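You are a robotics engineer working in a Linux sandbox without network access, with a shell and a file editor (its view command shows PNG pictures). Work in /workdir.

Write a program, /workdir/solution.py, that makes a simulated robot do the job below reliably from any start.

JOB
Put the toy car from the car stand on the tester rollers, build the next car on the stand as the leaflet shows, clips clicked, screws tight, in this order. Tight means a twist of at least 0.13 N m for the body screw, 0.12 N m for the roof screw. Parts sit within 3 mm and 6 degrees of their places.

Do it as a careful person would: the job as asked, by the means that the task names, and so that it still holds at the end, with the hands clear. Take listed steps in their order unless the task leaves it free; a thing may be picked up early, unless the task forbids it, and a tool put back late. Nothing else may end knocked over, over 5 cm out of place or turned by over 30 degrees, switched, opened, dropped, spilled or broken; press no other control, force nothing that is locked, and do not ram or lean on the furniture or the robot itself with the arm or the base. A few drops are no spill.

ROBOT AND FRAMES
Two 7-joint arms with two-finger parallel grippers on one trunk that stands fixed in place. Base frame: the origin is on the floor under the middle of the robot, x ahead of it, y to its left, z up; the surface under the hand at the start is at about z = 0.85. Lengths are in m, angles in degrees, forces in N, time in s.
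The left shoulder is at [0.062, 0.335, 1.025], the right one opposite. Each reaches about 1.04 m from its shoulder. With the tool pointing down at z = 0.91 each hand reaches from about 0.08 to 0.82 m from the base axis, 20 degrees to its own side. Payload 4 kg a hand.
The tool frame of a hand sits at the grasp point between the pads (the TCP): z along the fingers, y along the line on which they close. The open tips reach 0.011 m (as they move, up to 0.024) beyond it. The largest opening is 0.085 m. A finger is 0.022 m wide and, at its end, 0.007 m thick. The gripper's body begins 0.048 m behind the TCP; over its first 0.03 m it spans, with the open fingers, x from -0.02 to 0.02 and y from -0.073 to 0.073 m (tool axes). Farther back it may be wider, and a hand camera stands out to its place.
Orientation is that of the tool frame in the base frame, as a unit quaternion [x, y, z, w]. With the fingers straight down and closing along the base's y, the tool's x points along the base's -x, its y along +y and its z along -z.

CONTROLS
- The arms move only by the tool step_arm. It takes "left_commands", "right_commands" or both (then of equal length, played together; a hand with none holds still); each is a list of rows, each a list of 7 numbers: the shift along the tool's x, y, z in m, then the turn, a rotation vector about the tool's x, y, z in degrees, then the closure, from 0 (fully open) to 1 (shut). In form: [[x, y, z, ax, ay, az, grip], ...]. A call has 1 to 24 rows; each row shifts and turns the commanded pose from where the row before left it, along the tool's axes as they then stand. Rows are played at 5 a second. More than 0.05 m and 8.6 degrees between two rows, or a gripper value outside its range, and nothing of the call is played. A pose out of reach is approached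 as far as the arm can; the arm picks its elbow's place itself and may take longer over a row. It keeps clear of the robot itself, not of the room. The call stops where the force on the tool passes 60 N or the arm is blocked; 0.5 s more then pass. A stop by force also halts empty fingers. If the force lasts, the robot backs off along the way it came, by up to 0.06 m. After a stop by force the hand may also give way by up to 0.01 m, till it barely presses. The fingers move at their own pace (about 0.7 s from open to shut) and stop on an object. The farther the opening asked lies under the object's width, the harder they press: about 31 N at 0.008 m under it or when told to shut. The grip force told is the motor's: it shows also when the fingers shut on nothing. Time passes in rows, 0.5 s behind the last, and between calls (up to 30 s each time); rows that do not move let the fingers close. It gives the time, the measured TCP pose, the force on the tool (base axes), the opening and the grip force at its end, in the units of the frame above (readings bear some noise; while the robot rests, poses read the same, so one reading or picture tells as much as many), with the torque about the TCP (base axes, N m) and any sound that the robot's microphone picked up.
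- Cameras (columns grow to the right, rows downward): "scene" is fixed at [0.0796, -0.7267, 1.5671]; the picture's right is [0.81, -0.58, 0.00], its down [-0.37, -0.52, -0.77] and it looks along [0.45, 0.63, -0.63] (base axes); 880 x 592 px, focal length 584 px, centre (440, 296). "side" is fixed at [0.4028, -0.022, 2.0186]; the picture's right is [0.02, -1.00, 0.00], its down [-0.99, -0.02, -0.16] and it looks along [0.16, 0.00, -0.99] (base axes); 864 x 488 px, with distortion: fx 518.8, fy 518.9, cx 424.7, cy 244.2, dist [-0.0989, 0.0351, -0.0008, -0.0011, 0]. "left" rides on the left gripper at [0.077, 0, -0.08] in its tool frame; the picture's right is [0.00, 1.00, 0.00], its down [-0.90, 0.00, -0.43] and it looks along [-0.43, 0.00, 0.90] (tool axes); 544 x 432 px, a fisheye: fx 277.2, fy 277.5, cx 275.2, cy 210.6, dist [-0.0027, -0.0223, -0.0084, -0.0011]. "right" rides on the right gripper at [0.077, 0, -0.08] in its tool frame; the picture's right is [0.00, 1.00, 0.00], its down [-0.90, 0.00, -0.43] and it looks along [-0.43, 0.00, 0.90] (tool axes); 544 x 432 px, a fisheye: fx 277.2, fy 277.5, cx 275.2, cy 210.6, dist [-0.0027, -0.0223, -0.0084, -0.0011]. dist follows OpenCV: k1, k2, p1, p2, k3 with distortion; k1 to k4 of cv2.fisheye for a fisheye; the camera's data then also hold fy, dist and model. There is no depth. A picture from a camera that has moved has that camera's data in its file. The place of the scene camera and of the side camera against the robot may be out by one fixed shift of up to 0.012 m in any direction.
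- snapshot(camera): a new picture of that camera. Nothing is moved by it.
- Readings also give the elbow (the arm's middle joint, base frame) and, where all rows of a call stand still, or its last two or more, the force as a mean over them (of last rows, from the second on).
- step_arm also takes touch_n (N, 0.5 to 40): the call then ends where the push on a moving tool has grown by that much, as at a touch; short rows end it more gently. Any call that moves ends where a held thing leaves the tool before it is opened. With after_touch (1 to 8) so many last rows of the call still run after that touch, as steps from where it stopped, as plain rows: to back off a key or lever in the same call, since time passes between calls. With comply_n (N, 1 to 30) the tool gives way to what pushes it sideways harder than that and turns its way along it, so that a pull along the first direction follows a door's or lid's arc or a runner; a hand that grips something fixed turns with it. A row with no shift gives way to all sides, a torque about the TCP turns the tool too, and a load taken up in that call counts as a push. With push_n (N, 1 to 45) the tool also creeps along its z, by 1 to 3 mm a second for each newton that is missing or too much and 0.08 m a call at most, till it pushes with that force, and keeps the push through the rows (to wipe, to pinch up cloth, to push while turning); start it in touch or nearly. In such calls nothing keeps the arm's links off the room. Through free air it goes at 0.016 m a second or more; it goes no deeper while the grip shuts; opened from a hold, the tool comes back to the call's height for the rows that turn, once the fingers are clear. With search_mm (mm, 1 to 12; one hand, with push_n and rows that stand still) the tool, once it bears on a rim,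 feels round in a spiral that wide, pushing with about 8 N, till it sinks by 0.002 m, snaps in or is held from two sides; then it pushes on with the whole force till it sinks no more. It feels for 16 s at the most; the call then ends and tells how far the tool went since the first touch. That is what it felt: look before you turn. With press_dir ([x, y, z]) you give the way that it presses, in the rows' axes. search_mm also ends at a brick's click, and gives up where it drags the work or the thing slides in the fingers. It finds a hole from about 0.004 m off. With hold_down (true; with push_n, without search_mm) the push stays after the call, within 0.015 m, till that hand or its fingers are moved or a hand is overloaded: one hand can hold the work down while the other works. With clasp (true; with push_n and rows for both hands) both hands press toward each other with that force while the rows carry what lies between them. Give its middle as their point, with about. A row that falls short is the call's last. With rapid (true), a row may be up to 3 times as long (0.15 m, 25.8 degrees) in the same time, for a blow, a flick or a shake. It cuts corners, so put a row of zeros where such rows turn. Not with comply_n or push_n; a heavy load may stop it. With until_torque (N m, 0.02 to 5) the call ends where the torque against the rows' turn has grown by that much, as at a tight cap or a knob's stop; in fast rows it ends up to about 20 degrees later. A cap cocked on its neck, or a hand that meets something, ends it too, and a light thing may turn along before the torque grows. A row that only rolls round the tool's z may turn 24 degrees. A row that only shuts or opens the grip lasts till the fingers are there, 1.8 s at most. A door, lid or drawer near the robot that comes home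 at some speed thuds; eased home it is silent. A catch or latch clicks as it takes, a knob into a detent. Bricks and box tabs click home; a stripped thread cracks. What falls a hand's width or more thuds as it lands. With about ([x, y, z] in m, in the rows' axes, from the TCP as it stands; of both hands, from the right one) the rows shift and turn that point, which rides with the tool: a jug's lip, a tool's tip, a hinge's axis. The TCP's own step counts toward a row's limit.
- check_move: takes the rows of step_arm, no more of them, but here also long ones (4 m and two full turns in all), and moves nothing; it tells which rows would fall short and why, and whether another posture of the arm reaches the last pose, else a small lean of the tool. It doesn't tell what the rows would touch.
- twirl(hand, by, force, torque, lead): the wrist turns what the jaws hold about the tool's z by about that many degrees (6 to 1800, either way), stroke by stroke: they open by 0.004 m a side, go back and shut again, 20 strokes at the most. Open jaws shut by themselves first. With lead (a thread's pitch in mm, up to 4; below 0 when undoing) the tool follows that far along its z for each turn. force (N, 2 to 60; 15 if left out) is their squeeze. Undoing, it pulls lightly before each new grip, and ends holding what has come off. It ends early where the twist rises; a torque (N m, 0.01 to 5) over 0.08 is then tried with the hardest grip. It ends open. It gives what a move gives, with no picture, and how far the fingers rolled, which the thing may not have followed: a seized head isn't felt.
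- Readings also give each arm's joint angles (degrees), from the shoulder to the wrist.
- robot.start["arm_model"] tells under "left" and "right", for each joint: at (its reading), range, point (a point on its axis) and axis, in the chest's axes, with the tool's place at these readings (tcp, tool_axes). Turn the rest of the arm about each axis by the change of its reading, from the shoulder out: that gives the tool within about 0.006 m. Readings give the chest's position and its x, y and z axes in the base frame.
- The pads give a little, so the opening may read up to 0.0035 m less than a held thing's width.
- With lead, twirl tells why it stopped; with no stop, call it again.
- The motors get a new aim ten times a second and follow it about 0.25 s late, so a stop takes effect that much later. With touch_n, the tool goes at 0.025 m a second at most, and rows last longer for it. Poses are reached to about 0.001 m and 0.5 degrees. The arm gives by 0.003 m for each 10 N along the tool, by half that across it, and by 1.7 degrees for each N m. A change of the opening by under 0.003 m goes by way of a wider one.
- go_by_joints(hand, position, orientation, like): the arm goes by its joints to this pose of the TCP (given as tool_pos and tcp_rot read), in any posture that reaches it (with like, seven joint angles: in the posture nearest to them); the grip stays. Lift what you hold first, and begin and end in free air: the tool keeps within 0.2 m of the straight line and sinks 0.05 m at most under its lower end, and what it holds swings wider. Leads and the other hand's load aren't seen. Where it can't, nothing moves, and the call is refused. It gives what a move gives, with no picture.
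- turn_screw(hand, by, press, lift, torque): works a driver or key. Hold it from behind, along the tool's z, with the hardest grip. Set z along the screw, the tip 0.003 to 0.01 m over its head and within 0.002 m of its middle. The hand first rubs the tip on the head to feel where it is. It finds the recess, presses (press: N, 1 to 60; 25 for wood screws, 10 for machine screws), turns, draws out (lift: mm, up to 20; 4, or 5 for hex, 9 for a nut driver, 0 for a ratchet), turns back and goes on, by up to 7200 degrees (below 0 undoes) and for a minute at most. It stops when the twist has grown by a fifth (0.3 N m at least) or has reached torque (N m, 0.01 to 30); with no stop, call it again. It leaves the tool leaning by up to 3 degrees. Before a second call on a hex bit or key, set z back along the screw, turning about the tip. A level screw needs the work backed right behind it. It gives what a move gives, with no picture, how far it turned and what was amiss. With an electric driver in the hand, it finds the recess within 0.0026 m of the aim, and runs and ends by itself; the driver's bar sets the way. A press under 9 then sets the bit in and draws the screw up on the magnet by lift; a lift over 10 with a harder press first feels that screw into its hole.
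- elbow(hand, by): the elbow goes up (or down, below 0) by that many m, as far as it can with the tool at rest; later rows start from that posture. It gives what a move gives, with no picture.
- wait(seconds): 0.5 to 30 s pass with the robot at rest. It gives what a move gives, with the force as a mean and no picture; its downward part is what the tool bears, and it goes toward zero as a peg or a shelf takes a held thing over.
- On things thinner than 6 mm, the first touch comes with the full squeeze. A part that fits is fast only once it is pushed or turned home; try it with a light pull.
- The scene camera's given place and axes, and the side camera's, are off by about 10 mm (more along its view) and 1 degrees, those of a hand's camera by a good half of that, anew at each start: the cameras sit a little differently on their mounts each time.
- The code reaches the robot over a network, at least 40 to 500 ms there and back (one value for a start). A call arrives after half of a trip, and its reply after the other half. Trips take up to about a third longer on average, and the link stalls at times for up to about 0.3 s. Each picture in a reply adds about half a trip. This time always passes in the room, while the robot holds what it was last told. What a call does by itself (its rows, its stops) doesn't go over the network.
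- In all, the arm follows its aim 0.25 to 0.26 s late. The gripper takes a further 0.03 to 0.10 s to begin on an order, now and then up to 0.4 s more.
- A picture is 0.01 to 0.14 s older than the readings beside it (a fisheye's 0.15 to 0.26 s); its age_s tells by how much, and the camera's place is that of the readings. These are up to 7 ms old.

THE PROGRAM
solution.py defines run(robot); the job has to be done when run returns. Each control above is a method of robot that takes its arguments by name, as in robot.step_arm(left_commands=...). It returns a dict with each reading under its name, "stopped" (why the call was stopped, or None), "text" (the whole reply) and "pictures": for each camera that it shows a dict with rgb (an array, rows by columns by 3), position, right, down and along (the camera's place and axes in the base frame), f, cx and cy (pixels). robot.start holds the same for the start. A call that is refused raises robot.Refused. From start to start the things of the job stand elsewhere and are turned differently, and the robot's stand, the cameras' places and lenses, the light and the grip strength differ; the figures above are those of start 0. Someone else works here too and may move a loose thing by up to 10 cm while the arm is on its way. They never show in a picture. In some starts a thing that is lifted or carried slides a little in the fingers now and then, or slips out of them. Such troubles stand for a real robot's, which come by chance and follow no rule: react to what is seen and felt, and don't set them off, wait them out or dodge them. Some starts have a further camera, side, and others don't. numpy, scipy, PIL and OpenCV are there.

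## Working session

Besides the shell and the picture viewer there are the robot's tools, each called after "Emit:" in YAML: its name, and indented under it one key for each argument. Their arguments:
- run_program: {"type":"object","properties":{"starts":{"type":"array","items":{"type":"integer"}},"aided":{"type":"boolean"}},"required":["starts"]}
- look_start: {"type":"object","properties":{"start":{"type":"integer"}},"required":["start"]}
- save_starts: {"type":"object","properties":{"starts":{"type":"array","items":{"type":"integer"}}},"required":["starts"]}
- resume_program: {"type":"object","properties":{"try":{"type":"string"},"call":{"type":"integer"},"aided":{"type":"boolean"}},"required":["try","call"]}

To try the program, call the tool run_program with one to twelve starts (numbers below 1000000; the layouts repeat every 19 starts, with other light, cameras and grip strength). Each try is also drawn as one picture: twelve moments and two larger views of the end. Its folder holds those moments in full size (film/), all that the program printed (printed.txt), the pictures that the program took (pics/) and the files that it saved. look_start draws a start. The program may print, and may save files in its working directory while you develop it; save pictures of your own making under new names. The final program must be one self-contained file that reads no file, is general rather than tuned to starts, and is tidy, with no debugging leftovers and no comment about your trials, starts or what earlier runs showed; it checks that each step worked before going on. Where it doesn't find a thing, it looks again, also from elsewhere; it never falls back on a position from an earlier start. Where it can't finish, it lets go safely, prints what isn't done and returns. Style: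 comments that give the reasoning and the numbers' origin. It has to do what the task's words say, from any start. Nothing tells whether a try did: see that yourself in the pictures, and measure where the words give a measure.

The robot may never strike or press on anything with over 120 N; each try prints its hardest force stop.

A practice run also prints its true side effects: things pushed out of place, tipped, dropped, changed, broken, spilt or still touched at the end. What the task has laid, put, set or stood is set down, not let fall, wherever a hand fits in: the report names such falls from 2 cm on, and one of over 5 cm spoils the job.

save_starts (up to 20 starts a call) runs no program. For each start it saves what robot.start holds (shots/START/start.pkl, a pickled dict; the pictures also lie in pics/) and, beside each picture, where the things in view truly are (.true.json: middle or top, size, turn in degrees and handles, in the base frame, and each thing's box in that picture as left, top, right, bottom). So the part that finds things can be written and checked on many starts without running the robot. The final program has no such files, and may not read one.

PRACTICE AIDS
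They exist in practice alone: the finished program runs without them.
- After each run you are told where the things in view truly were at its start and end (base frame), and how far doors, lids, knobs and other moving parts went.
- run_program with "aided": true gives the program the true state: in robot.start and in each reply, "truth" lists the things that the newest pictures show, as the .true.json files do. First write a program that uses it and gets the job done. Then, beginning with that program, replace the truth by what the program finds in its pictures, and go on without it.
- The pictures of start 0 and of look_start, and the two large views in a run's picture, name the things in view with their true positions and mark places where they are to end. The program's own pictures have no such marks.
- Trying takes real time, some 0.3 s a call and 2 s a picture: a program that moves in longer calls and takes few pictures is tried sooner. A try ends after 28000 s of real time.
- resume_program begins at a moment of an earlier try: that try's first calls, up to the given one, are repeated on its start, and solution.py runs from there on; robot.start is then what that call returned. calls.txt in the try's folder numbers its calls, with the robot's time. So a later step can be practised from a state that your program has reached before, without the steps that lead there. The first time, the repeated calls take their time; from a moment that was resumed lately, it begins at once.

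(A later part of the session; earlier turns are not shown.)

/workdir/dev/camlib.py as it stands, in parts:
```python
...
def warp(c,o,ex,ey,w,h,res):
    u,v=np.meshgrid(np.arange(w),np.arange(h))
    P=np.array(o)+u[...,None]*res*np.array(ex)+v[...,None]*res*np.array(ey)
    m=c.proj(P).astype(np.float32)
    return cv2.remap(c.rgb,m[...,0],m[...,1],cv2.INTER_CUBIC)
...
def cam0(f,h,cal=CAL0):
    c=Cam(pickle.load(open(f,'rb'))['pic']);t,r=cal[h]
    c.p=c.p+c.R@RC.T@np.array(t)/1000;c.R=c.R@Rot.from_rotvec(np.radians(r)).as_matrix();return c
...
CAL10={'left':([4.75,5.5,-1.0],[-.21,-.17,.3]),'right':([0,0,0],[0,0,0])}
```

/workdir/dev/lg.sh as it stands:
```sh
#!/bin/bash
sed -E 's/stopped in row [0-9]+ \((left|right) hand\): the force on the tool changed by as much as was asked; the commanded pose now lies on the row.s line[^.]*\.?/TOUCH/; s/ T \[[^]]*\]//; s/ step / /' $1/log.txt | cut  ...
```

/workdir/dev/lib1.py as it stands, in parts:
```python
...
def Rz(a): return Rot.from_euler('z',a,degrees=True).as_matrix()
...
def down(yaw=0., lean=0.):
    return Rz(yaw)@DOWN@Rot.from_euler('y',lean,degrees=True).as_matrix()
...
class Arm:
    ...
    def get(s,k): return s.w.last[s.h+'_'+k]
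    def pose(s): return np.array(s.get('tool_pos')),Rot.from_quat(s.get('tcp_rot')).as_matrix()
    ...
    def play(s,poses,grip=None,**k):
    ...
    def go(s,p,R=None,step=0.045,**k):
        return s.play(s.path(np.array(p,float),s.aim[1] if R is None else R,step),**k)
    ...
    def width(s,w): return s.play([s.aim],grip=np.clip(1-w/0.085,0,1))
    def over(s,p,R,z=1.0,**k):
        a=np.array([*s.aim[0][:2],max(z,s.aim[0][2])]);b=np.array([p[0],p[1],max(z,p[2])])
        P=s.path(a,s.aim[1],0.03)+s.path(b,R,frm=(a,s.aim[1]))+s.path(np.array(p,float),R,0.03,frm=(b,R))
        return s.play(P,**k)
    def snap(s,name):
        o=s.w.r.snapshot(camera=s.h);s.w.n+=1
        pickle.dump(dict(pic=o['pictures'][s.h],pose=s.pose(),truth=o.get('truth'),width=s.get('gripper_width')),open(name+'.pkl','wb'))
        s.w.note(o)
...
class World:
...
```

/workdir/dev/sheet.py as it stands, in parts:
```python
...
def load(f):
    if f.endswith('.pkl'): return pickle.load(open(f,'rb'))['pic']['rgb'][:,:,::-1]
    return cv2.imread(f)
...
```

View /workdir/dev/a.png

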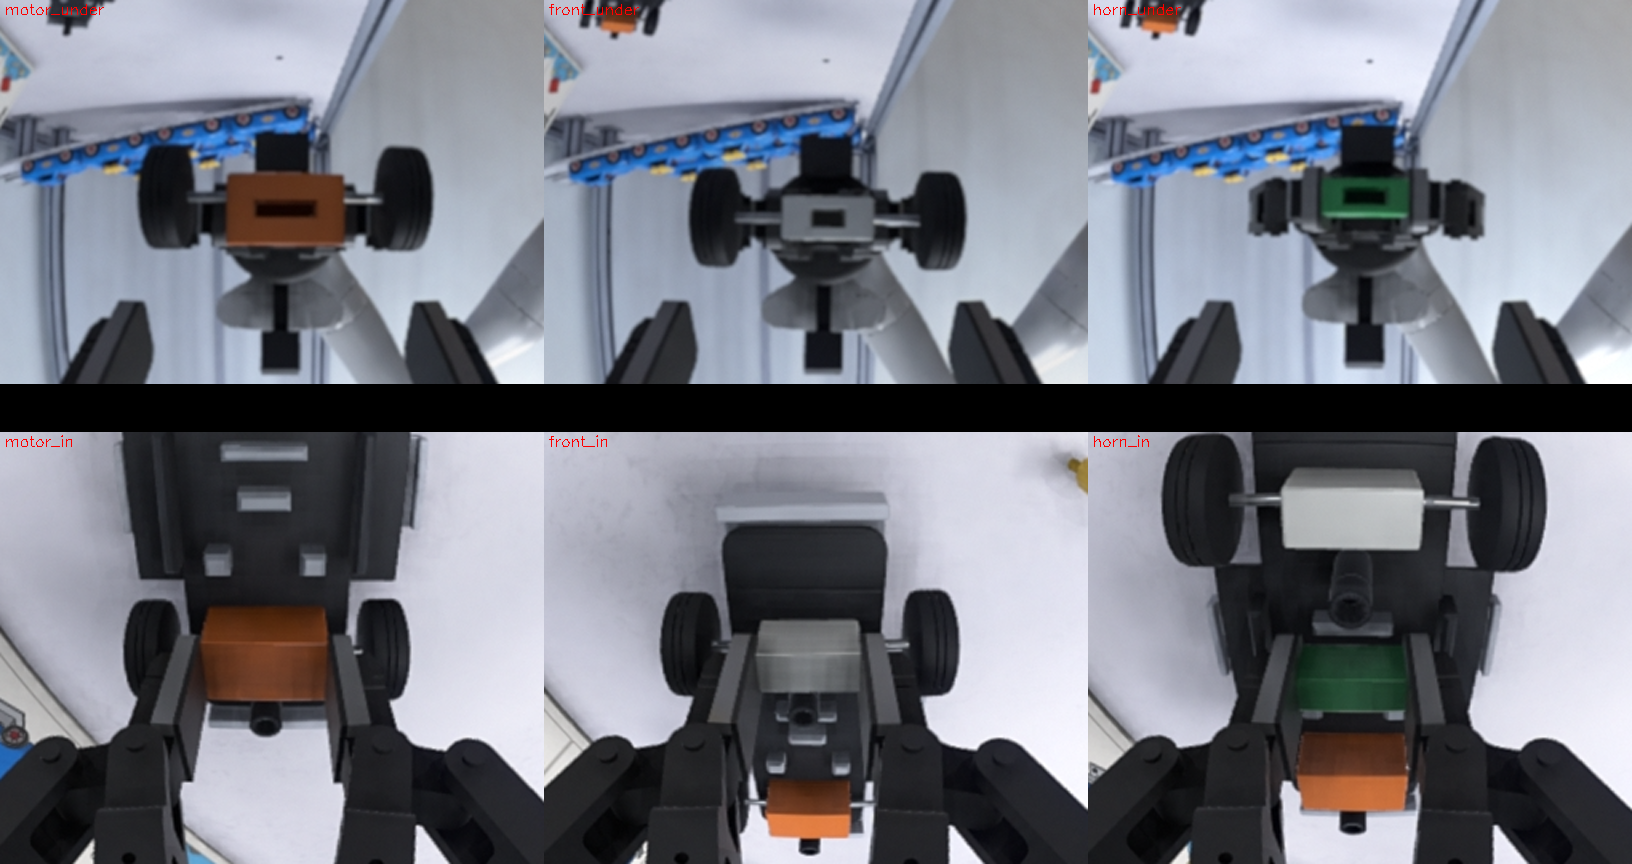

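```bash
cd /workdir
cat > dev/e1.py <<'E'
def run(robot):
    w=World(robot);L,R=w.L,w.R
    rng=np.random.default_rng(0)
    L.go([0.55,0.3,1.1],down(55))
    def rec(name,p,Rm,E):
        q,Q=L.pose();E.setdefault(name,[]).append([*(q-p)*1000,*np.degrees(Rot.from_matrix(Q@Rm.T).as_rotvec())])
    E={}
    for i in range(8):
        Rm=down(55 if i<4 else 145)
        p=np.array([0.62,0.3,1.02])+rng.uniform(-0.02,0.02,3)
        L.go(p+[*rng.uniform(-0.04,0.04,2),0.03],Rm@Rot.from_rotvec(rng.uniform(-.1,.1,3)).as_matrix())
        L.go(p,Rm);rec('plain',p,Rm,E)
        L.play([(p,Rm)]*3);rec('rest',p,Rm,E)
        L.play([(p+np.array([1,1,1.])*0.0012*(-1)**k*(1-k/10),Rm@Rot.from_rotvec(np.radians([0.3,0.3,0.3])*(-1)**k*(1-k/10)).as_matrix()) for k in range(11)]);rec('dither',p,Rm,E)
        p2=p-[0,0,0.004];L.go(p2,Rm,0.001);rec('down4',p2,Rm,E)
        p2=p-[0,0,0.008];L.go(p2,Rm,0.001);rec('down8',p2,Rm,E)
        p2=p-[0,0,0.012];L.go(p2,Rm,0.001);rec('down12',p2,Rm,E)
        p=p2
        L.play([(p+np.array([np.cos(k*1.8),np.sin(k*1.8),np.cos(k*2.3)])*0.002*(1-k/15),Rm) for k in range(16)]);rec('spiral',p,Rm,E)
    for k,v in E.items():
        v=np.array(v);print(k,'mean',v.mean(0).round(2).tolist(),'sd',v.std(0).round(2).tolist())
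    np.set_printoptions(precision=2);print(np.array([E[k] for k in E]).transpose(1,0,2)[:,:,:2].reshape(8,-1))
E
cat dev/lib1.py dev/e1.py > solution.py
cd dev; python3 -c "
from camlib import *
ims=[]
for f,x in [('../runs/008_start10/horn_hover.pkl',0.011),('../runs/006_start10/stand_c.pkl',0.011)]:
    d=pickle.load(open(f,'rb'));c=cam0(f,'left',CAL10);p,R=d['pose'];print(d['width'])
    res=0.0001
    im=warp(c,p+R@[x,-0.045,-0.03],R[:,1],R[:,2],900,600,res)[:,:,::-1].copy();im=(255*(im/255.)**0.5).astype(np.uint8)
    for i in range(19):
        for j in range(13): cv2.circle(im,(i*50,j*50),3 if i==9 or j==6 else 1,(0,0,255),-1)
    ims.append(im)
cv2.imwrite('a.png',np.hstack(ims))
"
```

```text
0.0299
0.085
```

Emit:
run_program:
  starts: [10]

```text
start 10: the program ran to its end; ended at 134 s after 65 calls; force stops 0; side effects: none; picture: runs/009_start10/film.png
truly, at the start (base frame, m): toy car middle [0.637, 0.292, 0.915], turned -35.0 degrees; tester rollers top [0.835, -0.015, 0.899], turned -90.0 degrees; chassis middle [0.399, 0.085, 0.878], turned 0.0 degrees; ballast weight middle [0.41, -0.119, 0.862], turned 65.0 degrees; body shell middle [0.491, -0.215, 0.88], turned 0.0 degrees; front axle middle [0.489, -0.01, 0.878], turned 0.0 degrees; motor axle middle [0.489, -0.075, 0.879], turned 0.0 degrees; dashboard middle [0.332, -0.286, 0.867], turned 73.0 degrees; horn unit middle [0.394, -0.043, 0.862], turned -51.0 degrees; bucket seat middle [0.319, -0.087, 0.867], turned -62.0 degrees; bucket seat middle [0.324, -0.18, 0.867], turned -28.0 degrees; roof panel middle [0.399, -0.273, 0.869], turned 0.0 degrees; body screw middle [0.493, 0.278, 0.864], turned -23.0 degrees; body screw middle [0.523, 0.054, 0.868],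 turned 85.0 degrees; roof screw middle [0.328, 0.119, 0.864], turned 10.0 degrees; direction switch middle [0.665, -0.165, 1.039], slid to -0.005 (shut -0.005, open 0.005)
truly, at the end (base frame, m): toy car middle [0.637, 0.292, 0.915], turned -35.0 degrees; tester rollers top [0.835, -0.015, 0.899], turned -90.0 degrees; chassis middle [0.399, 0.085, 0.878], turned 0.0 degrees; ballast weight middle [0.41, -0.119, 0.862], turned 65.0 degrees; body shell middle [0.491, -0.215, 0.88], turned 0.0 degrees; front axle middle [0.489, -0.01, 0.878], turned 0.0 degrees; motor axle middle [0.489, -0.075, 0.879], turned 0.0 degrees; dashboard middle [0.332, -0.286, 0.867], turned 73.0 degrees; horn unit middle [0.394, -0.043, 0.862], turned -51.0 degrees; bucket seat middle [0.319, -0.087, 0.867], turned -62.0 degrees; bucket seat middle [0.324, -0.18, 0.867], turned -28.0 degrees; roof panel middle [0.399, -0.273, 0.869], turned 0.0 degrees; body screw middle [0.493, 0.278, 0.864], turned -23.0 degrees; body screw middle [0.523, 0.054, 0.868], turned 85.0 degrees; roof screw middle [0.328, 0.119, 0.864], turned 10.0 degrees; car roof middle [0.647, 0.306, 0.941], turned -35.0 degrees
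truly, parts that move: direction switch slides from -5 (shut) to 5 (open) mm: -5 at the start, -5 to -5 on the way, -5 at the end
plain mean [-0.03, -0.54, -0.14, 0.02, 0.15, 0.07] sd [0.66, 1.24, 0.82, 0.11, 0.19, 0.16]
rest mean [-0.3, -0.47, -0.11, 0.02, 0.07, 0.07] sd [0.69, 1.1, 0.31, 0.07, 0.14, 0.19]
dither mean [-0.21, -0.7, 0.08, 0.01, 0.04, 0.02] sd [0.3, 0.57, 0.52, 0.11, 0.09, 0.12]
down4 mean [-0.11, -0.54, 0.11, 0.01, 0.04, 0.02] sd [0.43, 0.3, 0.42, 0.11, 0.09, 0.12]
down8 mean [-0.14, -0.69, 0.11, 0.01, 0.04, 0.02] sd [0.13, 0.63, 0.46, 0.11, 0.09, 0.12]
down12 mean [-0.29, -0.32, 0.08, 0.02, 0.03, 0.02] sd [0.39, 0.43, 0.31, 0.11, 0.1, 0.12]
spiral mean [-0.23, -0.42, 0.18, 0.02, 0.03, 0.02] sd [0.38, 0.49, 0.37, 0.11, 0.1, 0.12]
[[ 0.82  1.61  0.52  0.91 -0.18 -0.29 -0.38 -0.19 -0.08  0.01 -0.48  0.01 -0.18 -0.29]
 [-0.34 -1.   -1.04  0.3   0.06 -0.5  -0.04 -0.3  -0.24  0.1  -0.44  0.2  -0.34  0.4 ]
 [-0.93  0.64 -1.13  0.74 -0.13  0.24  0.37 -0.66 -0.13 -0.16 -0.73 -0.36 -0.23  0.14]
 [ 0.98 -1.65  0.48 -1.55  0.08 -0.85  0.18 -0.55  0.08 -0.65  0.28 -0.65  0.18 -0.95]
 [-0.7  -0.76 -1.1  -0.86 -0.7  -0.76  0.2  -0.16 -0.2  -0.46  0.2  -0.26 -1.1  -0.26]
 [ 0.04 -2.67  0.04 -2.57 -0.26 -1.87 -0.76 -0.57 -0.06 -1.37 -0.06 -1.27  0.04 -0.97]
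 [-0.46 -0.31 -0.56 -0.51 -0.66 -1.01 -0.76 -0.71 -0.36 -1.51 -0.86 -0.11  0.14 -0.51]
 [ 0.39 -0.15  0.39 -0.25  0.09 -0.55  0.29 -1.15 -0.11 -1.45 -0.21 -0.15 -0.31 -0.95]]
```

View /workdir/dev/a.png

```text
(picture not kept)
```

```bash
cd /workdir
D=runs/008_start10; dev/lg.sh $D | grep -E "^#(12[7-9]|13[0-9]|14[0-3]|16[0-9]|17[0-3])"
```

```text
#127 l  [663.6 327.6 941. ] yaw54.9 [0.3 0.2] F [0.1, 0.6, -0.3] w 36.1 38.0
#128 l  [666.9 328.5 942.1] yaw54.9 [0.2 0.1] F [-0.3, -0.2, -0.3] w 36.1 37.8
#129 l  [665.9 329.4 941.3] yaw54.9 [0.3 0.2] F [0.8, -0.2, -0.1] w 36.1 37.9
#131 l {'touch_n': 4} [665.7 329.5 930.2] yaw54.9 [0.2 0.2] F [0.1, 0.2, 0.2] w 36.1 37.9 heard: snap TOUCH
#132 l {'push_n': 15} [665.8 329.7 930. ] yaw54.8 [-0.1 -0.1] F [-3.8, 0.4, 16.0] w 36.1 38.2
#134 l  [666.5 330.2 930.2] yaw54.8 [-0.1 -0.1] F [-0.7, -0.1, 0.3] w 42.1 0.0
#135 l  [667.7 328.6 979.8] yaw54.8 [0.2 0.4] F [-0.9, 0.0, -0.4] w 42.1 0.1
#137 l  [490.3 -11.1 936.8] yaw90.2 [0.2 0.2] F [-0.5, -0.4, 0.0] w 38.0 0.0
#139 l {'touch_n': 6} [491.6  -9.6 905.5] yaw90.2 [0.1 0.1] F [0.9, -0.4, 1.3] w 38.0 0.3 TOUCH
#140 l  [490.  -10.3 905.3] yaw90.2 [ 0.1 -0.4] F [3.0, 1.0, 4.5] w 38.0 0.2
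#141 l  [488.5  -9.8 905.2] yaw90.2 [ 0.1 -0.4] F [3.2, -0.4, 5.7] w 38.0 0.5
#142 l  [488.3 -10.5 905.4] yaw90.1 [ 0.1 -0.2] F [1.6, -0.5, 4.9] w 38.0 0.3
#143 l  [486.6 -10.1 903.2] yaw90.0 [0.1 0.2] F [-0.4, 0.8, 3.0] w 29.9 35.6
#160 l {'touch_n': 4} [607.8 254.4 934.5] yaw54.8 [0.1 0.3] F [0.2, 0.5, 0.4] w 29.9 36.0 TOUCH
#161 l {'push_n': 15} [608.3 254.  934.1] yaw54.8 [-0.  -0.4] F [-1.0, 1.1, 14.1] w 29.9 36.3
#163 l  [608.4 254.  933.1] yaw54.8 [-0.  -0.4] F [0.6, 0.1, 0.3] w 35.9 0.0
#164 l  [608.1 253.9 984.2] yaw54.8 [0.2 0.2] F [-1.4, -0.1, 0.2] w 35.9 0.1
#166 l  [394.7 -44.1 918.5] yaw39.2 [0.3 0.8] F [-0.1, 0.8, 1.3] w 40.3 0.1
#168 l {'touch_n': 6} [394.4 -44.1 876.7] yaw39.2 [0.2 0.8] F [0.7, 0.0, 1.1] w 40.3 0.1
#169 l  [394.8 -44.6 876.3] yaw39.3 [0.2 0.5] F [-0.6, 1.1, 5.0] w 40.3 0.4
#170 l  [394.4 -44.  876.3] yaw39.3 [-0.   0.4] F [1.6, -0.3, 4.5] w 40.3 1.4
#171 l  [393.5 -42.9 876.4] yaw39.3 [-0.   0.5] F [1.4, -1.7, 1.9] w 40.5 1.8
#172 l  [392.9 -41.9 877.6] yaw39.2 [-0.2  0.2] F [0.5, -0.3, 5.9] w 29.9 37.6
```

```bash
cd /workdir
grep -o "the commanded pose now.*" runs/008_start10/log.txt | sort | uniq -c
cat > dev/e1.py <<'E'
CAR=np.array([0.637,0.292,0.887])
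def C(x,y,z): return CAR+Rz(-35)@np.array([x,y,z])/1000
def run(robot):
    w=World(robot,84);L,R=w.L,w.R
    for yaw,name in [(55,'back'),(145,'side')]:
        L.g=0.93
        L.over(C(55,50,50),down(yaw),0.98)
        out=[]
        for dep in [2,4,7,10,14,20,28]:
            L.go(C(47,50,24-dep),down(yaw),0.02);L.aim=(L.pose()[0],L.aim[1])
            L.go(C(25,50,24-dep),down(yaw),0.002,touch_n=3)
            q=Rz(35)@(L.pose()[0]-CAR)*1000
            out.append((round(24-q[2],1),round(q[0]-25.5-(500*L.get('gripper_width') if name=='back' else 0),1)))
        print(name,[(float(a),float(b)) for a,b in out])
        L.go(C(55,50,50),None,0.02)
    L.width(0.03)
    L.over([0.45,0.2,1.1],down(90),1.1);L.go([0.45,0.0,1.1],down(90))
    R.go([0.35,-0.4,1.1],down(90));R.go([0.45,-0.2,1.13],down(90,-65));R.go([0.45,-0.07,1.13]);R.snap('finger_a')
    L.go([0.45,0.02,1.1],down(180));R.snap('finger_b')
E
cat dev/lib1.py dev/e1.py > solution.py
```

```text
      4 the commanded pose now lies on the row's line, as far along as the tool got
```

Emit:
resume_program:
  try: "006_start10"
  call: 84

```text
start 10: the program ran to its end; ended at 217 s after 41 calls; force stops 0; side effects: none; picture: runs/010_start10/film.png
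truly, at the start (base frame, m): toy car middle [0.637, 0.292, 0.915], turned -35.0 degrees; tester rollers top [0.835, -0.015, 0.899], turned -90.0 degrees; chassis middle [0.399, 0.085, 0.878], turned 0.0 degrees; ballast weight middle [0.41, -0.119, 0.862], turned 65.0 degrees; body shell middle [0.491, -0.215, 0.88], turned 0.0 degrees; front axle middle [0.489, -0.01, 0.878], turned 0.0 degrees; motor axle middle [0.489, -0.075, 0.879], turned 0.0 degrees; dashboard middle [0.332, -0.286, 0.867], turned 73.0 degrees; horn unit middle [0.394, -0.043, 0.862], turned -51.0 degrees; bucket seat middle [0.319, -0.087, 0.867], turned -62.0 degrees; bucket seat middle [0.324, -0.18, 0.867], turned -28.0 degrees; roof panel middle [0.399, -0.273, 0.869], turned 0.0 degrees; body screw middle [0.493, 0.278, 0.864], turned -23.0 degrees; body screw middle [0.523, 0.054, 0.868], turned 85.0 degrees; roof screw middle [0.328, 0.119, 0.864], turned 10.0 degrees; direction switch middle [0.665, -0.165, 1.039], slid to -0.005 (shut -0.005, open 0.005)
truly, at the end (base frame, m): toy car middle [0.834, -0.013, 0.934], turned -89.0 degrees; tester rollers top [0.835, -0.015, 0.899], turned -90.0 degrees; chassis middle [0.399, 0.085, 0.878], turned 0.0 degrees; ballast weight middle [0.41, -0.119, 0.862], turned 65.0 degrees; body shell middle [0.491, -0.215, 0.88], turned 0.0 degrees; front axle middle [0.489, -0.01, 0.878], turned 0.0 degrees; motor axle middle [0.489, -0.075, 0.879], turned 0.0 degrees; dashboard middle [0.332, -0.286, 0.867], turned 73.0 degrees; horn unit middle [0.394, -0.043, 0.862], turned -51.0 degrees; bucket seat middle [0.319, -0.087, 0.867], turned -62.0 degrees; bucket seat middle [0.324, -0.18, 0.867], turned -28.0 degrees; roof panel middle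 [0.399, -0.273, 0.869], turned 0.0 degrees; body screw middle [0.493, 0.278, 0.864], turned -23.0 degrees; body screw middle [0.523, 0.054, 0.868], turned 85.0 degrees; roof screw middle [0.328, 0.119, 0.864], turned 10.0 degrees; front axle right wheel middle [0.452, -0.01, 0.873], turned to 0.0 degrees (shut 0.0, open 360.0)
truly, parts that move: direction switch slides from -5 (shut) to 5 (open) mm: -5 at the start, -5 to -5 on the way, -5 at the end; front axle right wheel turns from 0 (shut) to 360 (open) degrees: 0 at the start, 0 to 0 on the way, 0 at the end
back [(1.6, 6.5), (3.3, 6.6), (7.4, 11.9), (10.5, 13.3), (14.0, 13.2), (18.8, 13.5), (27.7, 13.5)]
side [(2.8, 10.7), (4.6, 10.8), (6.7, 10.8), (10.7, 10.5), (14.5, 10.6), (20.1, 10.5), (28.8, 10.7)]
```

```bash
cd /workdir
mkdir -p dev/src; cat > dev/src/10_geometry.py <<'E'
import itertools

import cv2
import numpy as np
from scipy.optimize import least_squares
from scipy.spatial.transform import Rotation

MM = 0.001
UP = np.array([0.0, 0.0, 1.0])


# ----------------------------------------------------------------------------
# Poses are 4 x 4 matrices, in metres.
# ----------------------------------------------------------------------------

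def turn(vector):
    """The rotation matrix of a rotation vector given in degrees."""
    return Rotation.from_rotvec(np.radians(vector)).as_matrix()


def turn_vector(rot):
    return np.degrees(Rotation.from_matrix(rot).as_rotvec())


def frame(point=(0, 0, 0), rot=None, yaw=0.0):
    pose = np.eye(4)
    pose[:3, :3] = turn([0, 0, yaw]) if rot is None else rot
    pose[:3, 3] = point
    return pose


def offset(x=0.0, y=0.0, z=0.0, yaw=0.0):
    """A pose given in millimetres and degrees."""
    return frame(np.array([x, y, z]) * MM, yaw=yaw)


def inverse(pose):
    return frame(-pose[:3, :3].T @ pose[:3, 3], pose[:3, :3].T)


def apply(pose, points):
    return np.asarray(points, float) @ pose[:3, :3].T + pose[:3, 3]


def shifted(pose, shift):
    return frame(pose[:3, 3] + shift, pose[:3, :3])


def raised(pose, height):
    return shifted(pose, UP * height)


def yaw_of(pose):
    return np.degrees(np.arctan2(pose[1, 0] - pose[0, 1], pose[0, 0] + pose[1, 1]))


def tilt_of(pose):
    return np.degrees(np.arccos(np.clip(pose[2, 2], -1, 1)))


def wrap(angle, period=360.0):
    return (angle + period / 2) % period - period / 2


def unit(vectors):
    return vectors / (np.linalg.norm(vectors, axis=-1, keepdims=True) + 1e-12)


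def flat_distance(a, b):
    return np.hypot(a[0] - b[0], a[1] - b[1])


class Shape:
    """A thing's outline, in millimetres in its own frame.

    boxes: (x0, x1, y0, y1, z0, z1). rods: (axis, centre, radius, from, to),
    the centre given in the two other coordinates. marks: lines of points that
    show on the surface. cores: boxes that only hide what lies behind them.
    """

    STEP = 2 * MM  # between edge samples: some 4 pixels in a close view

    def __init__(self, boxes=(), rods=(), marks=(), cores=()):
        self.boxes = np.array([*boxes, *cores], float).reshape(-1, 3, 2) * MM
        self.rods = [(axis, np.array(centre) * MM, radius * MM, low * MM, high * MM)
                     for axis, centre, radius, low, high in rods]
        lines = [np.array(mark, float) * MM for mark in marks]
        self.hulls = [np.array(list(itertools.product(*box))) for box in self.boxes]
        for corners in self.hulls[:len(boxes)]:
            lines += [corners[[i, i | bit]] for i in range(8) for bit in (1, 2, 4) if not i & bit]
        for axis, centre, radius, low, high in rods:
            rims = [np.array(circle(axis, centre, radius, end)) * MM for end in (low, high)]
            lines += rims
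            self.hulls.append(np.vstack(rims))
        samples = [self._sample(line) for line in lines] or [(np.zeros((0, 3)),) * 2]
        self.points, self.tangents = (np.vstack(part) for part in zip(*samples))
        self.corners = np.vstack(self.hulls)
        self.low, self.high = self.corners.min(0), self.corners.max(0)
        self.middle = (self.low + self.high) / 2

    def _sample(self, line):
        legs = np.diff(line, axis=0)
        ends = np.cumsum(np.linalg.norm(legs, axis=1))
        count = max(1, int(round(ends[-1] / self.STEP)))
        at = (np.arange(count) + 0.5) * ends[-1] / count
        leg = np.searchsorted(ends, at)
        return line[leg + 1] - unit(legs[leg]) * (ends[leg] - at)[:, None], unit(legs[leg])

    def edges(self, eye):
        """Edge samples and their tangents, with the rods' flanks as seen from eye."""
        points, tangents = [self.points], [self.tangents]
        for axis, centre, radius, low, high in self.rods:
            away = np.delete(eye, axis) - centre
            share = radius / max(np.linalg.norm(away), radius)
            along, across = unit(away), unit(np.array([-away[1], away[0]]))
            for side in (-1, 1):
                foot = centre + radius * (share * along + side * np.sqrt(1 - share ** 2) * across)
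                flank = self._sample(np.array([np.insert(foot, axis, end) for end in (low, high)]))
                points.append(flank[0])
                tangents.append(flank[1])
        return np.vstack(points), np.vstack(tangents)

    def hides(self, eye, points, skin=0.15 * MM):
        """Which of the points the solid, shrunk by skin, hides from eye."""
        ray = points - eye
        ray[np.abs(ray) < 1e-9] = 1e-9
        near = (self.boxes[:, :, 0] + skin - eye) / ray[:, None]
        far = (self.boxes[:, :, 1] - skin - eye) / ray[:, None]
        enter, leave = np.minimum(near, far).max(2), np.maximum(near, far).min(2)
        hidden = ((enter < leave) & (enter < 1) & (leave > 0)).any(1)
        for axis, centre, radius, low, high in self.rods:
            start, way = np.delete(eye, axis) - centre, np.delete(ray, axis, axis=1)
            a, b = (way * way).sum(1), way @ start
            root = np.sqrt(np.maximum(b * b - a * (start @ start - (radius - skin) ** 2), 0))
            near = (low + skin - eye[axis]) / ray[:, axis]
            far = (high - skin - eye[axis]) / ray[:, axis]
            enter = np.maximum((-b - root) / a, np.minimum(near, far))
            leave = np.minimum((-b + root) / a, np.maximum(near, far))
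            hidden |= (enter < leave) & (enter < 1) & (leave > 0)
        return hidden


def circle(axis, centre, radius, level):
    angles = np.linspace(0, 2 * np.pi, 25)
    return [np.insert(np.array(centre) + radius * np.array([np.cos(a), np.sin(a)]), axis, level)
            for a in angles]


def block(width, length, low, high, x=0.0, y=0.0):
    return (x - width / 2, x + width / 2, y - length / 2, y + length / 2, low, high)


def outline(width, length, z, x=0.0, y=0.0):
    return [(x + i * width / 2, y + j * length / 2, z)
            for i, j in ((-1, -1), (1, -1), (1, 1), (-1, 1), (-1, -1))]

E
cat > dev/src/30_vision.py <<'E'

# ----------------------------------------------------------------------------
# Pictures, and fitting a shape's edges to them.
# ----------------------------------------------------------------------------

# The hand camera's nominal place in the tool frame (its axes: right, down, along).
CAMERA = frame([0.077, 0, -0.08], turn([0, -25.5, 0]) @ turn([0, 0, 90]))


def finger_reach(width):
    """How far the tips stand beyond the TCP: 11 mm open, 24 mm shut, on a 57 mm link."""
    return 0.024 - 0.057 + np.sqrt(0.057 ** 2 - ((width - 0.012) / 2) ** 2)


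def hand_shape(width):
    """The fingers and, roughly, the linkage behind them, as far as they block the view."""
    inner, tip = width / 2 / MM, finger_reach(width) / MM
    return Shape(cores=[(-12, 12, inner, inner + 14, tip - 45, tip),
                        (-12, 12, -inner - 14, -inner, tip - 45, tip),
                        (-20, 20, inner - 6, inner + 36, -70, tip - 38),
                        (-20, 20, -inner - 36, 6 - inner, -70, tip - 38),
                        (-22, 22, -75, 75, -150, -40)])


class View:
    """One picture of a hand's fisheye camera."""

    def __init__(self, picture, width, mount):
        axes = np.array([picture["right"], picture["down"], picture["along"]], float).T
        self.nominal = frame(picture["position"], Rotation.from_matrix(axes).as_matrix())
        self.tool = self.nominal @ inverse(CAMERA)
        self.focal = np.array([picture["f"], picture.get("fy", picture["f"])])
        self.centre = np.array([picture["cx"], picture["cy"]])
        self.lens = np.array(picture["dist"], float)[:4]
        self.rgb = np.asarray(picture["rgb"])[:, :, :3]
        self.size = np.array(self.rgb.shape[1::-1])
        self.hand = hand_shape(width)
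        # The square root lifts the dark parts' edges without lifting their grain too much.
        self.tone = cv2.GaussianBlur(self.rgb.astype(np.float32) / 255, (0, 0), 0.6)
        self.mount(mount)

    def mount(self, error):
        """Set the camera's true place, given the error of its mount."""
        self.pose = self.nominal @ error
        self.eye = self.pose[:3, 3]

    def _bend(self, angle):
        k, square = self.lens, angle * angle
        return 1 + square * (k[0] + square * (k[1] + square * (k[2] + square * k[3])))

    def project(self, points):
        local = (points - self.eye) @ self.pose[:3, :3]
        radius = np.hypot(local[..., 0], local[..., 1]) + 1e-12
        angle = np.minimum(np.arctan2(radius, local[..., 2]), 1.4)
        return local[..., :2] * (angle * self._bend(angle) / radius)[..., None] * self.focal + self.centre

    def local_rays(self, pixels):
        plane = (np.asarray(pixels, float) - self.centre) / self.focal
        bent = np.linalg.norm(plane, axis=-1) + 1e-12
        angle = bent
        for _ in range(6):
            angle = np.minimum(bent / self._bend(angle), 1.4)
        return np.concatenate([plane * (np.sin(angle) / bent)[..., None], np.cos(angle)[..., None]], -1)

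    def on_level(self, pixels, z):
        """Where the pixels' rays meet the level z."""
        rays = self.local_rays(pixels) @ self.pose[:3, :3].T
        return self.eye + rays * ((z - self.eye[2]) / np.minimum(rays[..., 2], -0.05))[..., None]

    def in_frame(self, pixels):
        # The fisheye's image circle ends about one radian off its axis.
        return (((pixels > 4) & (pixels < self.size - 5)).all(-1)
                & (np.linalg.norm((pixels - self.centre) / self.focal, axis=-1) < 0.97))

    def sees(self, points, others=()):
        """Which points are in the picture and hidden neither by the hand nor by the others."""
        points = np.atleast_2d(points)
        seen = self.in_frame(self.project(points))
        for shape, pose in [(self.hand, self.tool), *others]:
            back = inverse(pose)
            seen &= ~shape.hides(apply(back, self.eye), apply(back, points))
        return seen

    def edges(self, shape, pose, others=()):
        """The shape's visible edge samples: points, their pixels, and normals in the picture."""
        points, tangents = shape.edges(apply(inverse(pose), self.eye))
        points, tangents = apply(pose, points), tangents @ pose[:3, :3].T
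        pixels = self.project(points)
        along = self.project(points + tangents * MM) - pixels
        scale = self.focal[0] * MM / np.linalg.norm(points - self.eye, axis=1)
        # An edge seen end-on has no direction in the picture.
        keep = self.sees(points, [(shape, pose), *others]) & (np.linalg.norm(along, axis=1) > 0.3 * scale)
        return points[keep], pixels[keep], unit(along[keep])[:, ::-1] * [1, -1]

    def read(self, image, pixels):
        grid = pixels.reshape(-1, pixels.shape[-2], 2).astype(np.float32)
        values = cv2.remap(image, grid[..., 0], grid[..., 1], cv2.INTER_LINEAR,
                           borderMode=cv2.BORDER_REPLICATE)
        return values.reshape(pixels.shape[:-1] + image.shape[2:])

    def contrast(self, pixels, normals, reach):
        """Edge strength across each sample, every half pixel out to reach."""
        steps = np.arange(-2 * reach - 1, 2 * reach + 2) / 2
        line = pixels[:, None] + steps[:, None] * normals[:, None]
        aside = normals[:, None, ::-1] * [1, -1]
        profile = sum(self.read(self.tone, line + k * aside) for k in (-1, 0, 1)) / 3
        slope = np.linalg.norm(profile[:, 2:] - profile[:, :-2], axis=2)
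        # Dark parts have faint edges; scale by the local brightness, the same along a profile.
        return steps[1:-1], slope / np.sqrt(profile.mean((1, 2)) + 0.05)[:, None]


FAINT_EDGE = 0.03  # contrast per pixel that stands clear of the cameras' grain


def find_edges(view, pixels, normals, reach):
    """For each sample, the offset in pixels to the best edge nearby, and how clear that is."""
    steps, strength = view.contrast(pixels, normals, reach + 1)
    peak = (strength[:, 1:-1] >= strength[:, :-2]) & (strength[:, 1:-1] > strength[:, 2:])
    merit = peak * np.sqrt(strength[:, 1:-1]) * np.exp(-0.5 * (steps[1:-1] / (0.7 * reach)) ** 2)
    rows, best = np.arange(len(pixels)), merit.argmax(1)
    before, at, after = (strength[rows, best + k] for k in range(3))
    fraction = 0.25 * (before - after) / np.minimum(before - 2 * at + after, -1e-6)
    clear = peak[rows, best] * at ** 2 / (at ** 2 + FAINT_EDGE ** 2)
    return steps[best + 1] + np.clip(fraction, -0.25, 0.25), clear


def fit(shape, pose, views, slack, reaches=(5, 3, 2, 2), others=(), axes=np.eye(3), prior=None):
    """Refine a pose until the shape's edges lie on edges in the views.

    slack: how far it may stray from prior (default: the first pose), in mm
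    along and degrees about axes. Returns the pose and the share of the
    visible edges that were found, 0 to 1.
    """
    prior = pose if prior is None else prior
    stiffness = 1 / (np.array(slack, float) * np.repeat([MM, np.pi / 180], 3)) ** 2
    quality = 0.0
    for reach in reaches:
        middle = apply(pose, shape.middle)
        rows, offsets, weights = [], [], []
        for view in views:
            points, pixels, normals = view.edges(shape, pose, others)
            if len(points) < 3:
                continue
            shift, clear = find_edges(view, pixels, normals, reach)
            pull = np.stack([((view.project(points + axis * 1e-4) - pixels) * normals).sum(1)
                             for axis in np.eye(3)], 1) / 1e-4
            rows.append(np.hstack([pull @ axes, np.cross(points - middle, pull) @ axes]))
            offsets.append(shift)
            weights.append(clear)
        if not rows:
            return pose, 0.0
        rows, offsets, weights = np.vstack(rows), np.concatenate(offsets), np.concatenate(weights)
        strayed = np.concatenate([(middle - apply(prior, shape.middle)) @ axes,
                                  np.radians(turn_vector(pose[:3, :3] @ prior[:3, :3].T)) @ axes])
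        step = np.zeros(6)
        for scale in np.array([0.8, 0.5, 0.35, 0.3]) * reach:
            # Neighbouring samples share their errors, so each counts as one pixel uncertain.
            robust = weights / (1 + ((offsets - rows @ step) / scale) ** 2) ** 2
            step = np.linalg.solve((rows.T * robust) @ rows + np.diag(stiffness),
                                   (rows.T * robust) @ offsets - stiffness * strayed)
        spin = turn(np.degrees(axes @ step[3:]))
        pose = frame(middle + axes @ step[:3] + spin @ (pose[:3, 3] - middle), spin @ pose[:3, :3])
        quality = float(np.mean(weights * np.exp(-0.5 * ((offsets - rows @ step) / 0.8) ** 2)))
    return pose, quality

E
cat > dev/src/20_shapes.py <<'E'

# ----------------------------------------------------------------------------
# The things of the job, measured in calibrated close-up pictures. Each frame
# has its origin under the middle of the thing, y to the car's rear, z up.
# ----------------------------------------------------------------------------

DECK = 5.3  # the chassis's top face, on which the parts sit
PEG_TOP = 14.0
FRONT_POST, REAR_POST = -28.9, 65.9
PEGS = {"front axle": (0, -48.3), "dashboard": (0, -11.8), "horn": (0, 1.0),
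        "left seat": (13.2, 19.5), "right seat": (-13.2, 19.5), "motor axle": (0, 47.3)}
PEG_SIZES = {"front axle": (10, 5), "dashboard": (21.5, 4), "horn": (14, 5),
             "left seat": (6.5, 6.5), "right seat": (6.5, 6.5), "motor axle": (18, 3.5)}

CHASSIS = Shape(
    boxes=[*(block(*PEG_SIZES[name], DECK, PEG_TOP, *PEGS[name]) for name in PEGS),
           block(3, 39.3, 2, 13.5, 27.5, 1.5), block(3, 39.3, 2, 13.5, -27.5, 1.5),
           block(15, 55.3, 0, 2, 33, 1.6), block(15, 55.3, 0, 2, -33, 1.6)],
    rods=[(2, (0, FRONT_POST), 4.2, DECK, 28), (2, (0, REAR_POST), 4.2, DECK, 28)],
    marks=[*([(x, -62, DECK), (x, 71, DECK)] for x in (-25.3, 25.3)),
           *([(-18, y, 2), (18, y, 2)] for y in (-82.4, 82.4))],
    cores=[block(50, 133, 0, DECK, 0, 4.5), block(50, 164, 0, 2)])

STAND = Shape(
    boxes=[block(50, 4, -4, 7, 0, 88.3), block(50, 4, -4, 7, 0, -88.3),
           block(2, 28, -4, 4, 43.3), block(2, 28, -4, 4, -43.3)],
    marks=[*([(x, -86, 0), (x, 86, 0)] for x in (-25, 25)),
           *([(25 * i, 14 * j, 0), (42 * i, 14 * j, 0)] for i in (-1, 1) for j in (-1, 1))],
    cores=[block(50, 172, -4, 0), block(84, 28, -4, 0)])


def axle_shape(width, length, height, y):
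    return Shape(boxes=[block(width, length, 0, height)],
                 rods=[(0, (y, 4), 17, 31, 41), (0, (y, 4), 17, -41, -31)])


MOTOR_AXLE = axle_shape(36, 22, 20, 4)
FRONT_AXLE = axle_shape(30, 14, 18, 0)
HORN = Shape(boxes=[block(30, 12, 0, 16)])
BALLAST = Shape(rods=[(2, (0, 0), 9.5, 0, 16)], marks=[circle(2, (0, 0), 5.5, 16)])
SEAT = Shape(boxes=[block(19, 20, 0, 18), block(19, 5, 18, 35, 0, 7.5)])
DASHBOARD = Shape(boxes=[block(44, 9, 0, 35)], rods=[(1, (12, 26), 6.5, 4.5, 8.5)])
SCREW = Shape(rods=[(2, (0, 0), 7.5, 16, 28), (2, (0, 0), 3, 0, 16)])
ROOF = Shape(marks=[outline(57, 45.5, 7), circle(2, (0, 6.4), 3.5, 7)], cores=[block(57, 45.5, 3, 7)])
BODY = Shape(marks=[outline(51, 45.5, 51, 0, 15.9), circle(2, (0, 24.5), 3.5, 51),
                    circle(2, (0, -29), 3.3, 33), circle(2, (0, 66), 3.3, 33)],
             cores=[block(51, 45.5, 30, 51, 0, 15.9), block(76, 160, 0, 28)])

E
cat > dev/vdev.py <<'E'
import glob,pickle,sys,os
_src=''.join(open(f).read() for f in sorted(glob.glob('/workdir/dev/src/*.py')))
exec(compile(_src,'src','exec'))
np.set_printoptions(suppress=True,precision=2,linewidth=170)
def mnt(t,r): return frame(CAMERA[:3,:3].T@np.array(t)/1000,turn(r))
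M0={'left':mnt([-9.48,.07,4.45],[-.41,-.29,-.66]),'right':mnt([-.45,.67,11.9],[-.33,-.37,.34])}
M10={'left':mnt([4.75,5.5,-1.0],[-.21,-.17,.3])}
M4={'left':mnt([-5.1,.6,12],[-.04,-.68,.2]),'right':mnt([-4.5,-1.95,-1],[.2,.18,-.15])}
def load(f,m):
    d=pickle.load(open('/workdir/runs/'+f+'.pkl','rb'));return View(d['pic'],d.get('width') or 0.085,m)
def draw(v,items,sc=5,pad=15,gam=0.7,size=None,others=()):
    px=np.vstack([v.project(apply(p,s.corners)) for s,p in items])
    lo=np.maximum(px.min(0)-pad,0).astype(int);hi=np.minimum(px.max(0)+pad,v.size).astype(int)
    if (hi-lo<4).any(): return np.zeros((10,10,3),np.uint8)
    if size: sc=size/max(hi-lo)
    im=(255*(v.rgb[lo[1]:hi[1],lo[0]:hi[0],::-1]/255.)**gam).astype(np.uint8)
    im=cv2.resize(im,None,fx=sc,fy=sc,interpolation=cv2.INTER_CUBIC)
    for s,p in items:
        for q in v.edges(s,p,[*others,*[i for i in items if i[0] is not s]])[1]:
            cv2.circle(im,tuple(np.round(((q-lo+.5)*sc-.5)*8).astype(int)),8,(255,0,255),-1,cv2.LINE_AA,3)
    return im
def sheet(ims,cols,out='/workdir/dev/a.png'):
    H=max(i.shape[0] for i in ims);W=max(i.shape[1] for i in ims)
    ims=[np.pad(i,((0,H-i.shape[0]),(0,W-i.shape[1]),(0,0))) for i in ims]
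    while len(ims)%cols: ims.append(np.zeros_like(ims[0]))
    cv2.imwrite(out,np.vstack([np.hstack(ims[i:i+cols]) for i in range(0,len(ims),cols)]))
def pp(T): return f'{T[:3,3]*1000} yaw {yaw_of(T):.2f} tilt {tilt_of(T):.2f}'
E
cat > dev/t1.py <<'E'
from vdev import *
import time
G=frame([0.399,-0.015,0.864])
vs=[load('002_start0/chassis_top',M0['right']),load('002_start0/chassis_a',M0['right'])]
for v in [vs[:1],vs[1:],vs]:
    t=time.time();T,q=fit(CHASSIS,G,v,(3,3,3,3,3,3));print(pp(T),q,time.time()-t)
ims=[draw(v,[(CHASSIS,T)],size=800) for v in vs]
G=frame([0.638,0.292,0.887],yaw=-35)
for n in ['007_start10/chassis_in','007_start10/chassis_out','007_start10/motor_hover','008_start10/motor_hover']:
    v=load(n,M10['left']);T,q=fit(CHASSIS,G,[v],(3,3,3,1,1,3));print(n,pp(T),q)
ims+=[draw(v,[(CHASSIS,T)],size=500)]
G=frame([0.637,0.292,0.887],yaw=-35)
vs=[load('006_start10/'+n,M10['left']) for n in ['stand_top','stand_b','stand_a','stand_c']]
for v in [vs[:1],vs[1:2],vs[2:3],vs[3:],vs]:
    T,q=fit(STAND,G,v,(3,3,3,1,1,3));print('stand',pp(T),q)
ims+=[draw(vs[1],[(STAND,T)],size=500)]
sheet(ims,2)
E
cd dev; python3 t1.py
```

```text
[398.76 -14.7  863.39] yaw -0.03 tilt 0.54 0.5558215320411957 0.03985190391540527
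[398.63 -15.09 863.17] yaw 0.04 tilt 0.85 0.6530859947277426 0.03984570503234863
[398.77 -15.04 863.04] yaw -0.05 tilt 0.84 0.6001196581154618 0.05820131301879883
007_start10/chassis_in [638.42 291.3  888.22] yaw -34.74 tilt 0.46 0.5427890570056815
007_start10/chassis_out [638.63 290.81 888.1 ] yaw -34.69 tilt 1.14 0.6124494544349317
007_start10/motor_hover [638.11 290.43 889.07] yaw -34.63 tilt 0.65 0.4706269779677596
008_start10/motor_hover [638.28 290.49 889.1 ] yaw -34.63 tilt 0.36 0.49832447656549417
stand [637.01 291.54 887.97] yaw -34.89 tilt 0.30 0.6794962537126674
stand [637.43 290.93 886.95] yaw -34.88 tilt 0.92 0.6247652655965501
stand [638.08 292.2  887.36] yaw -35.25 tilt 0.07 0.5522147233350369
stand [637.79 292.74 886.89] yaw -34.86 tilt 1.17 0.6392361226341293
stand [637.42 291.91 887.87] yaw -34.90 tilt 0.33 0.5109113315322443
```

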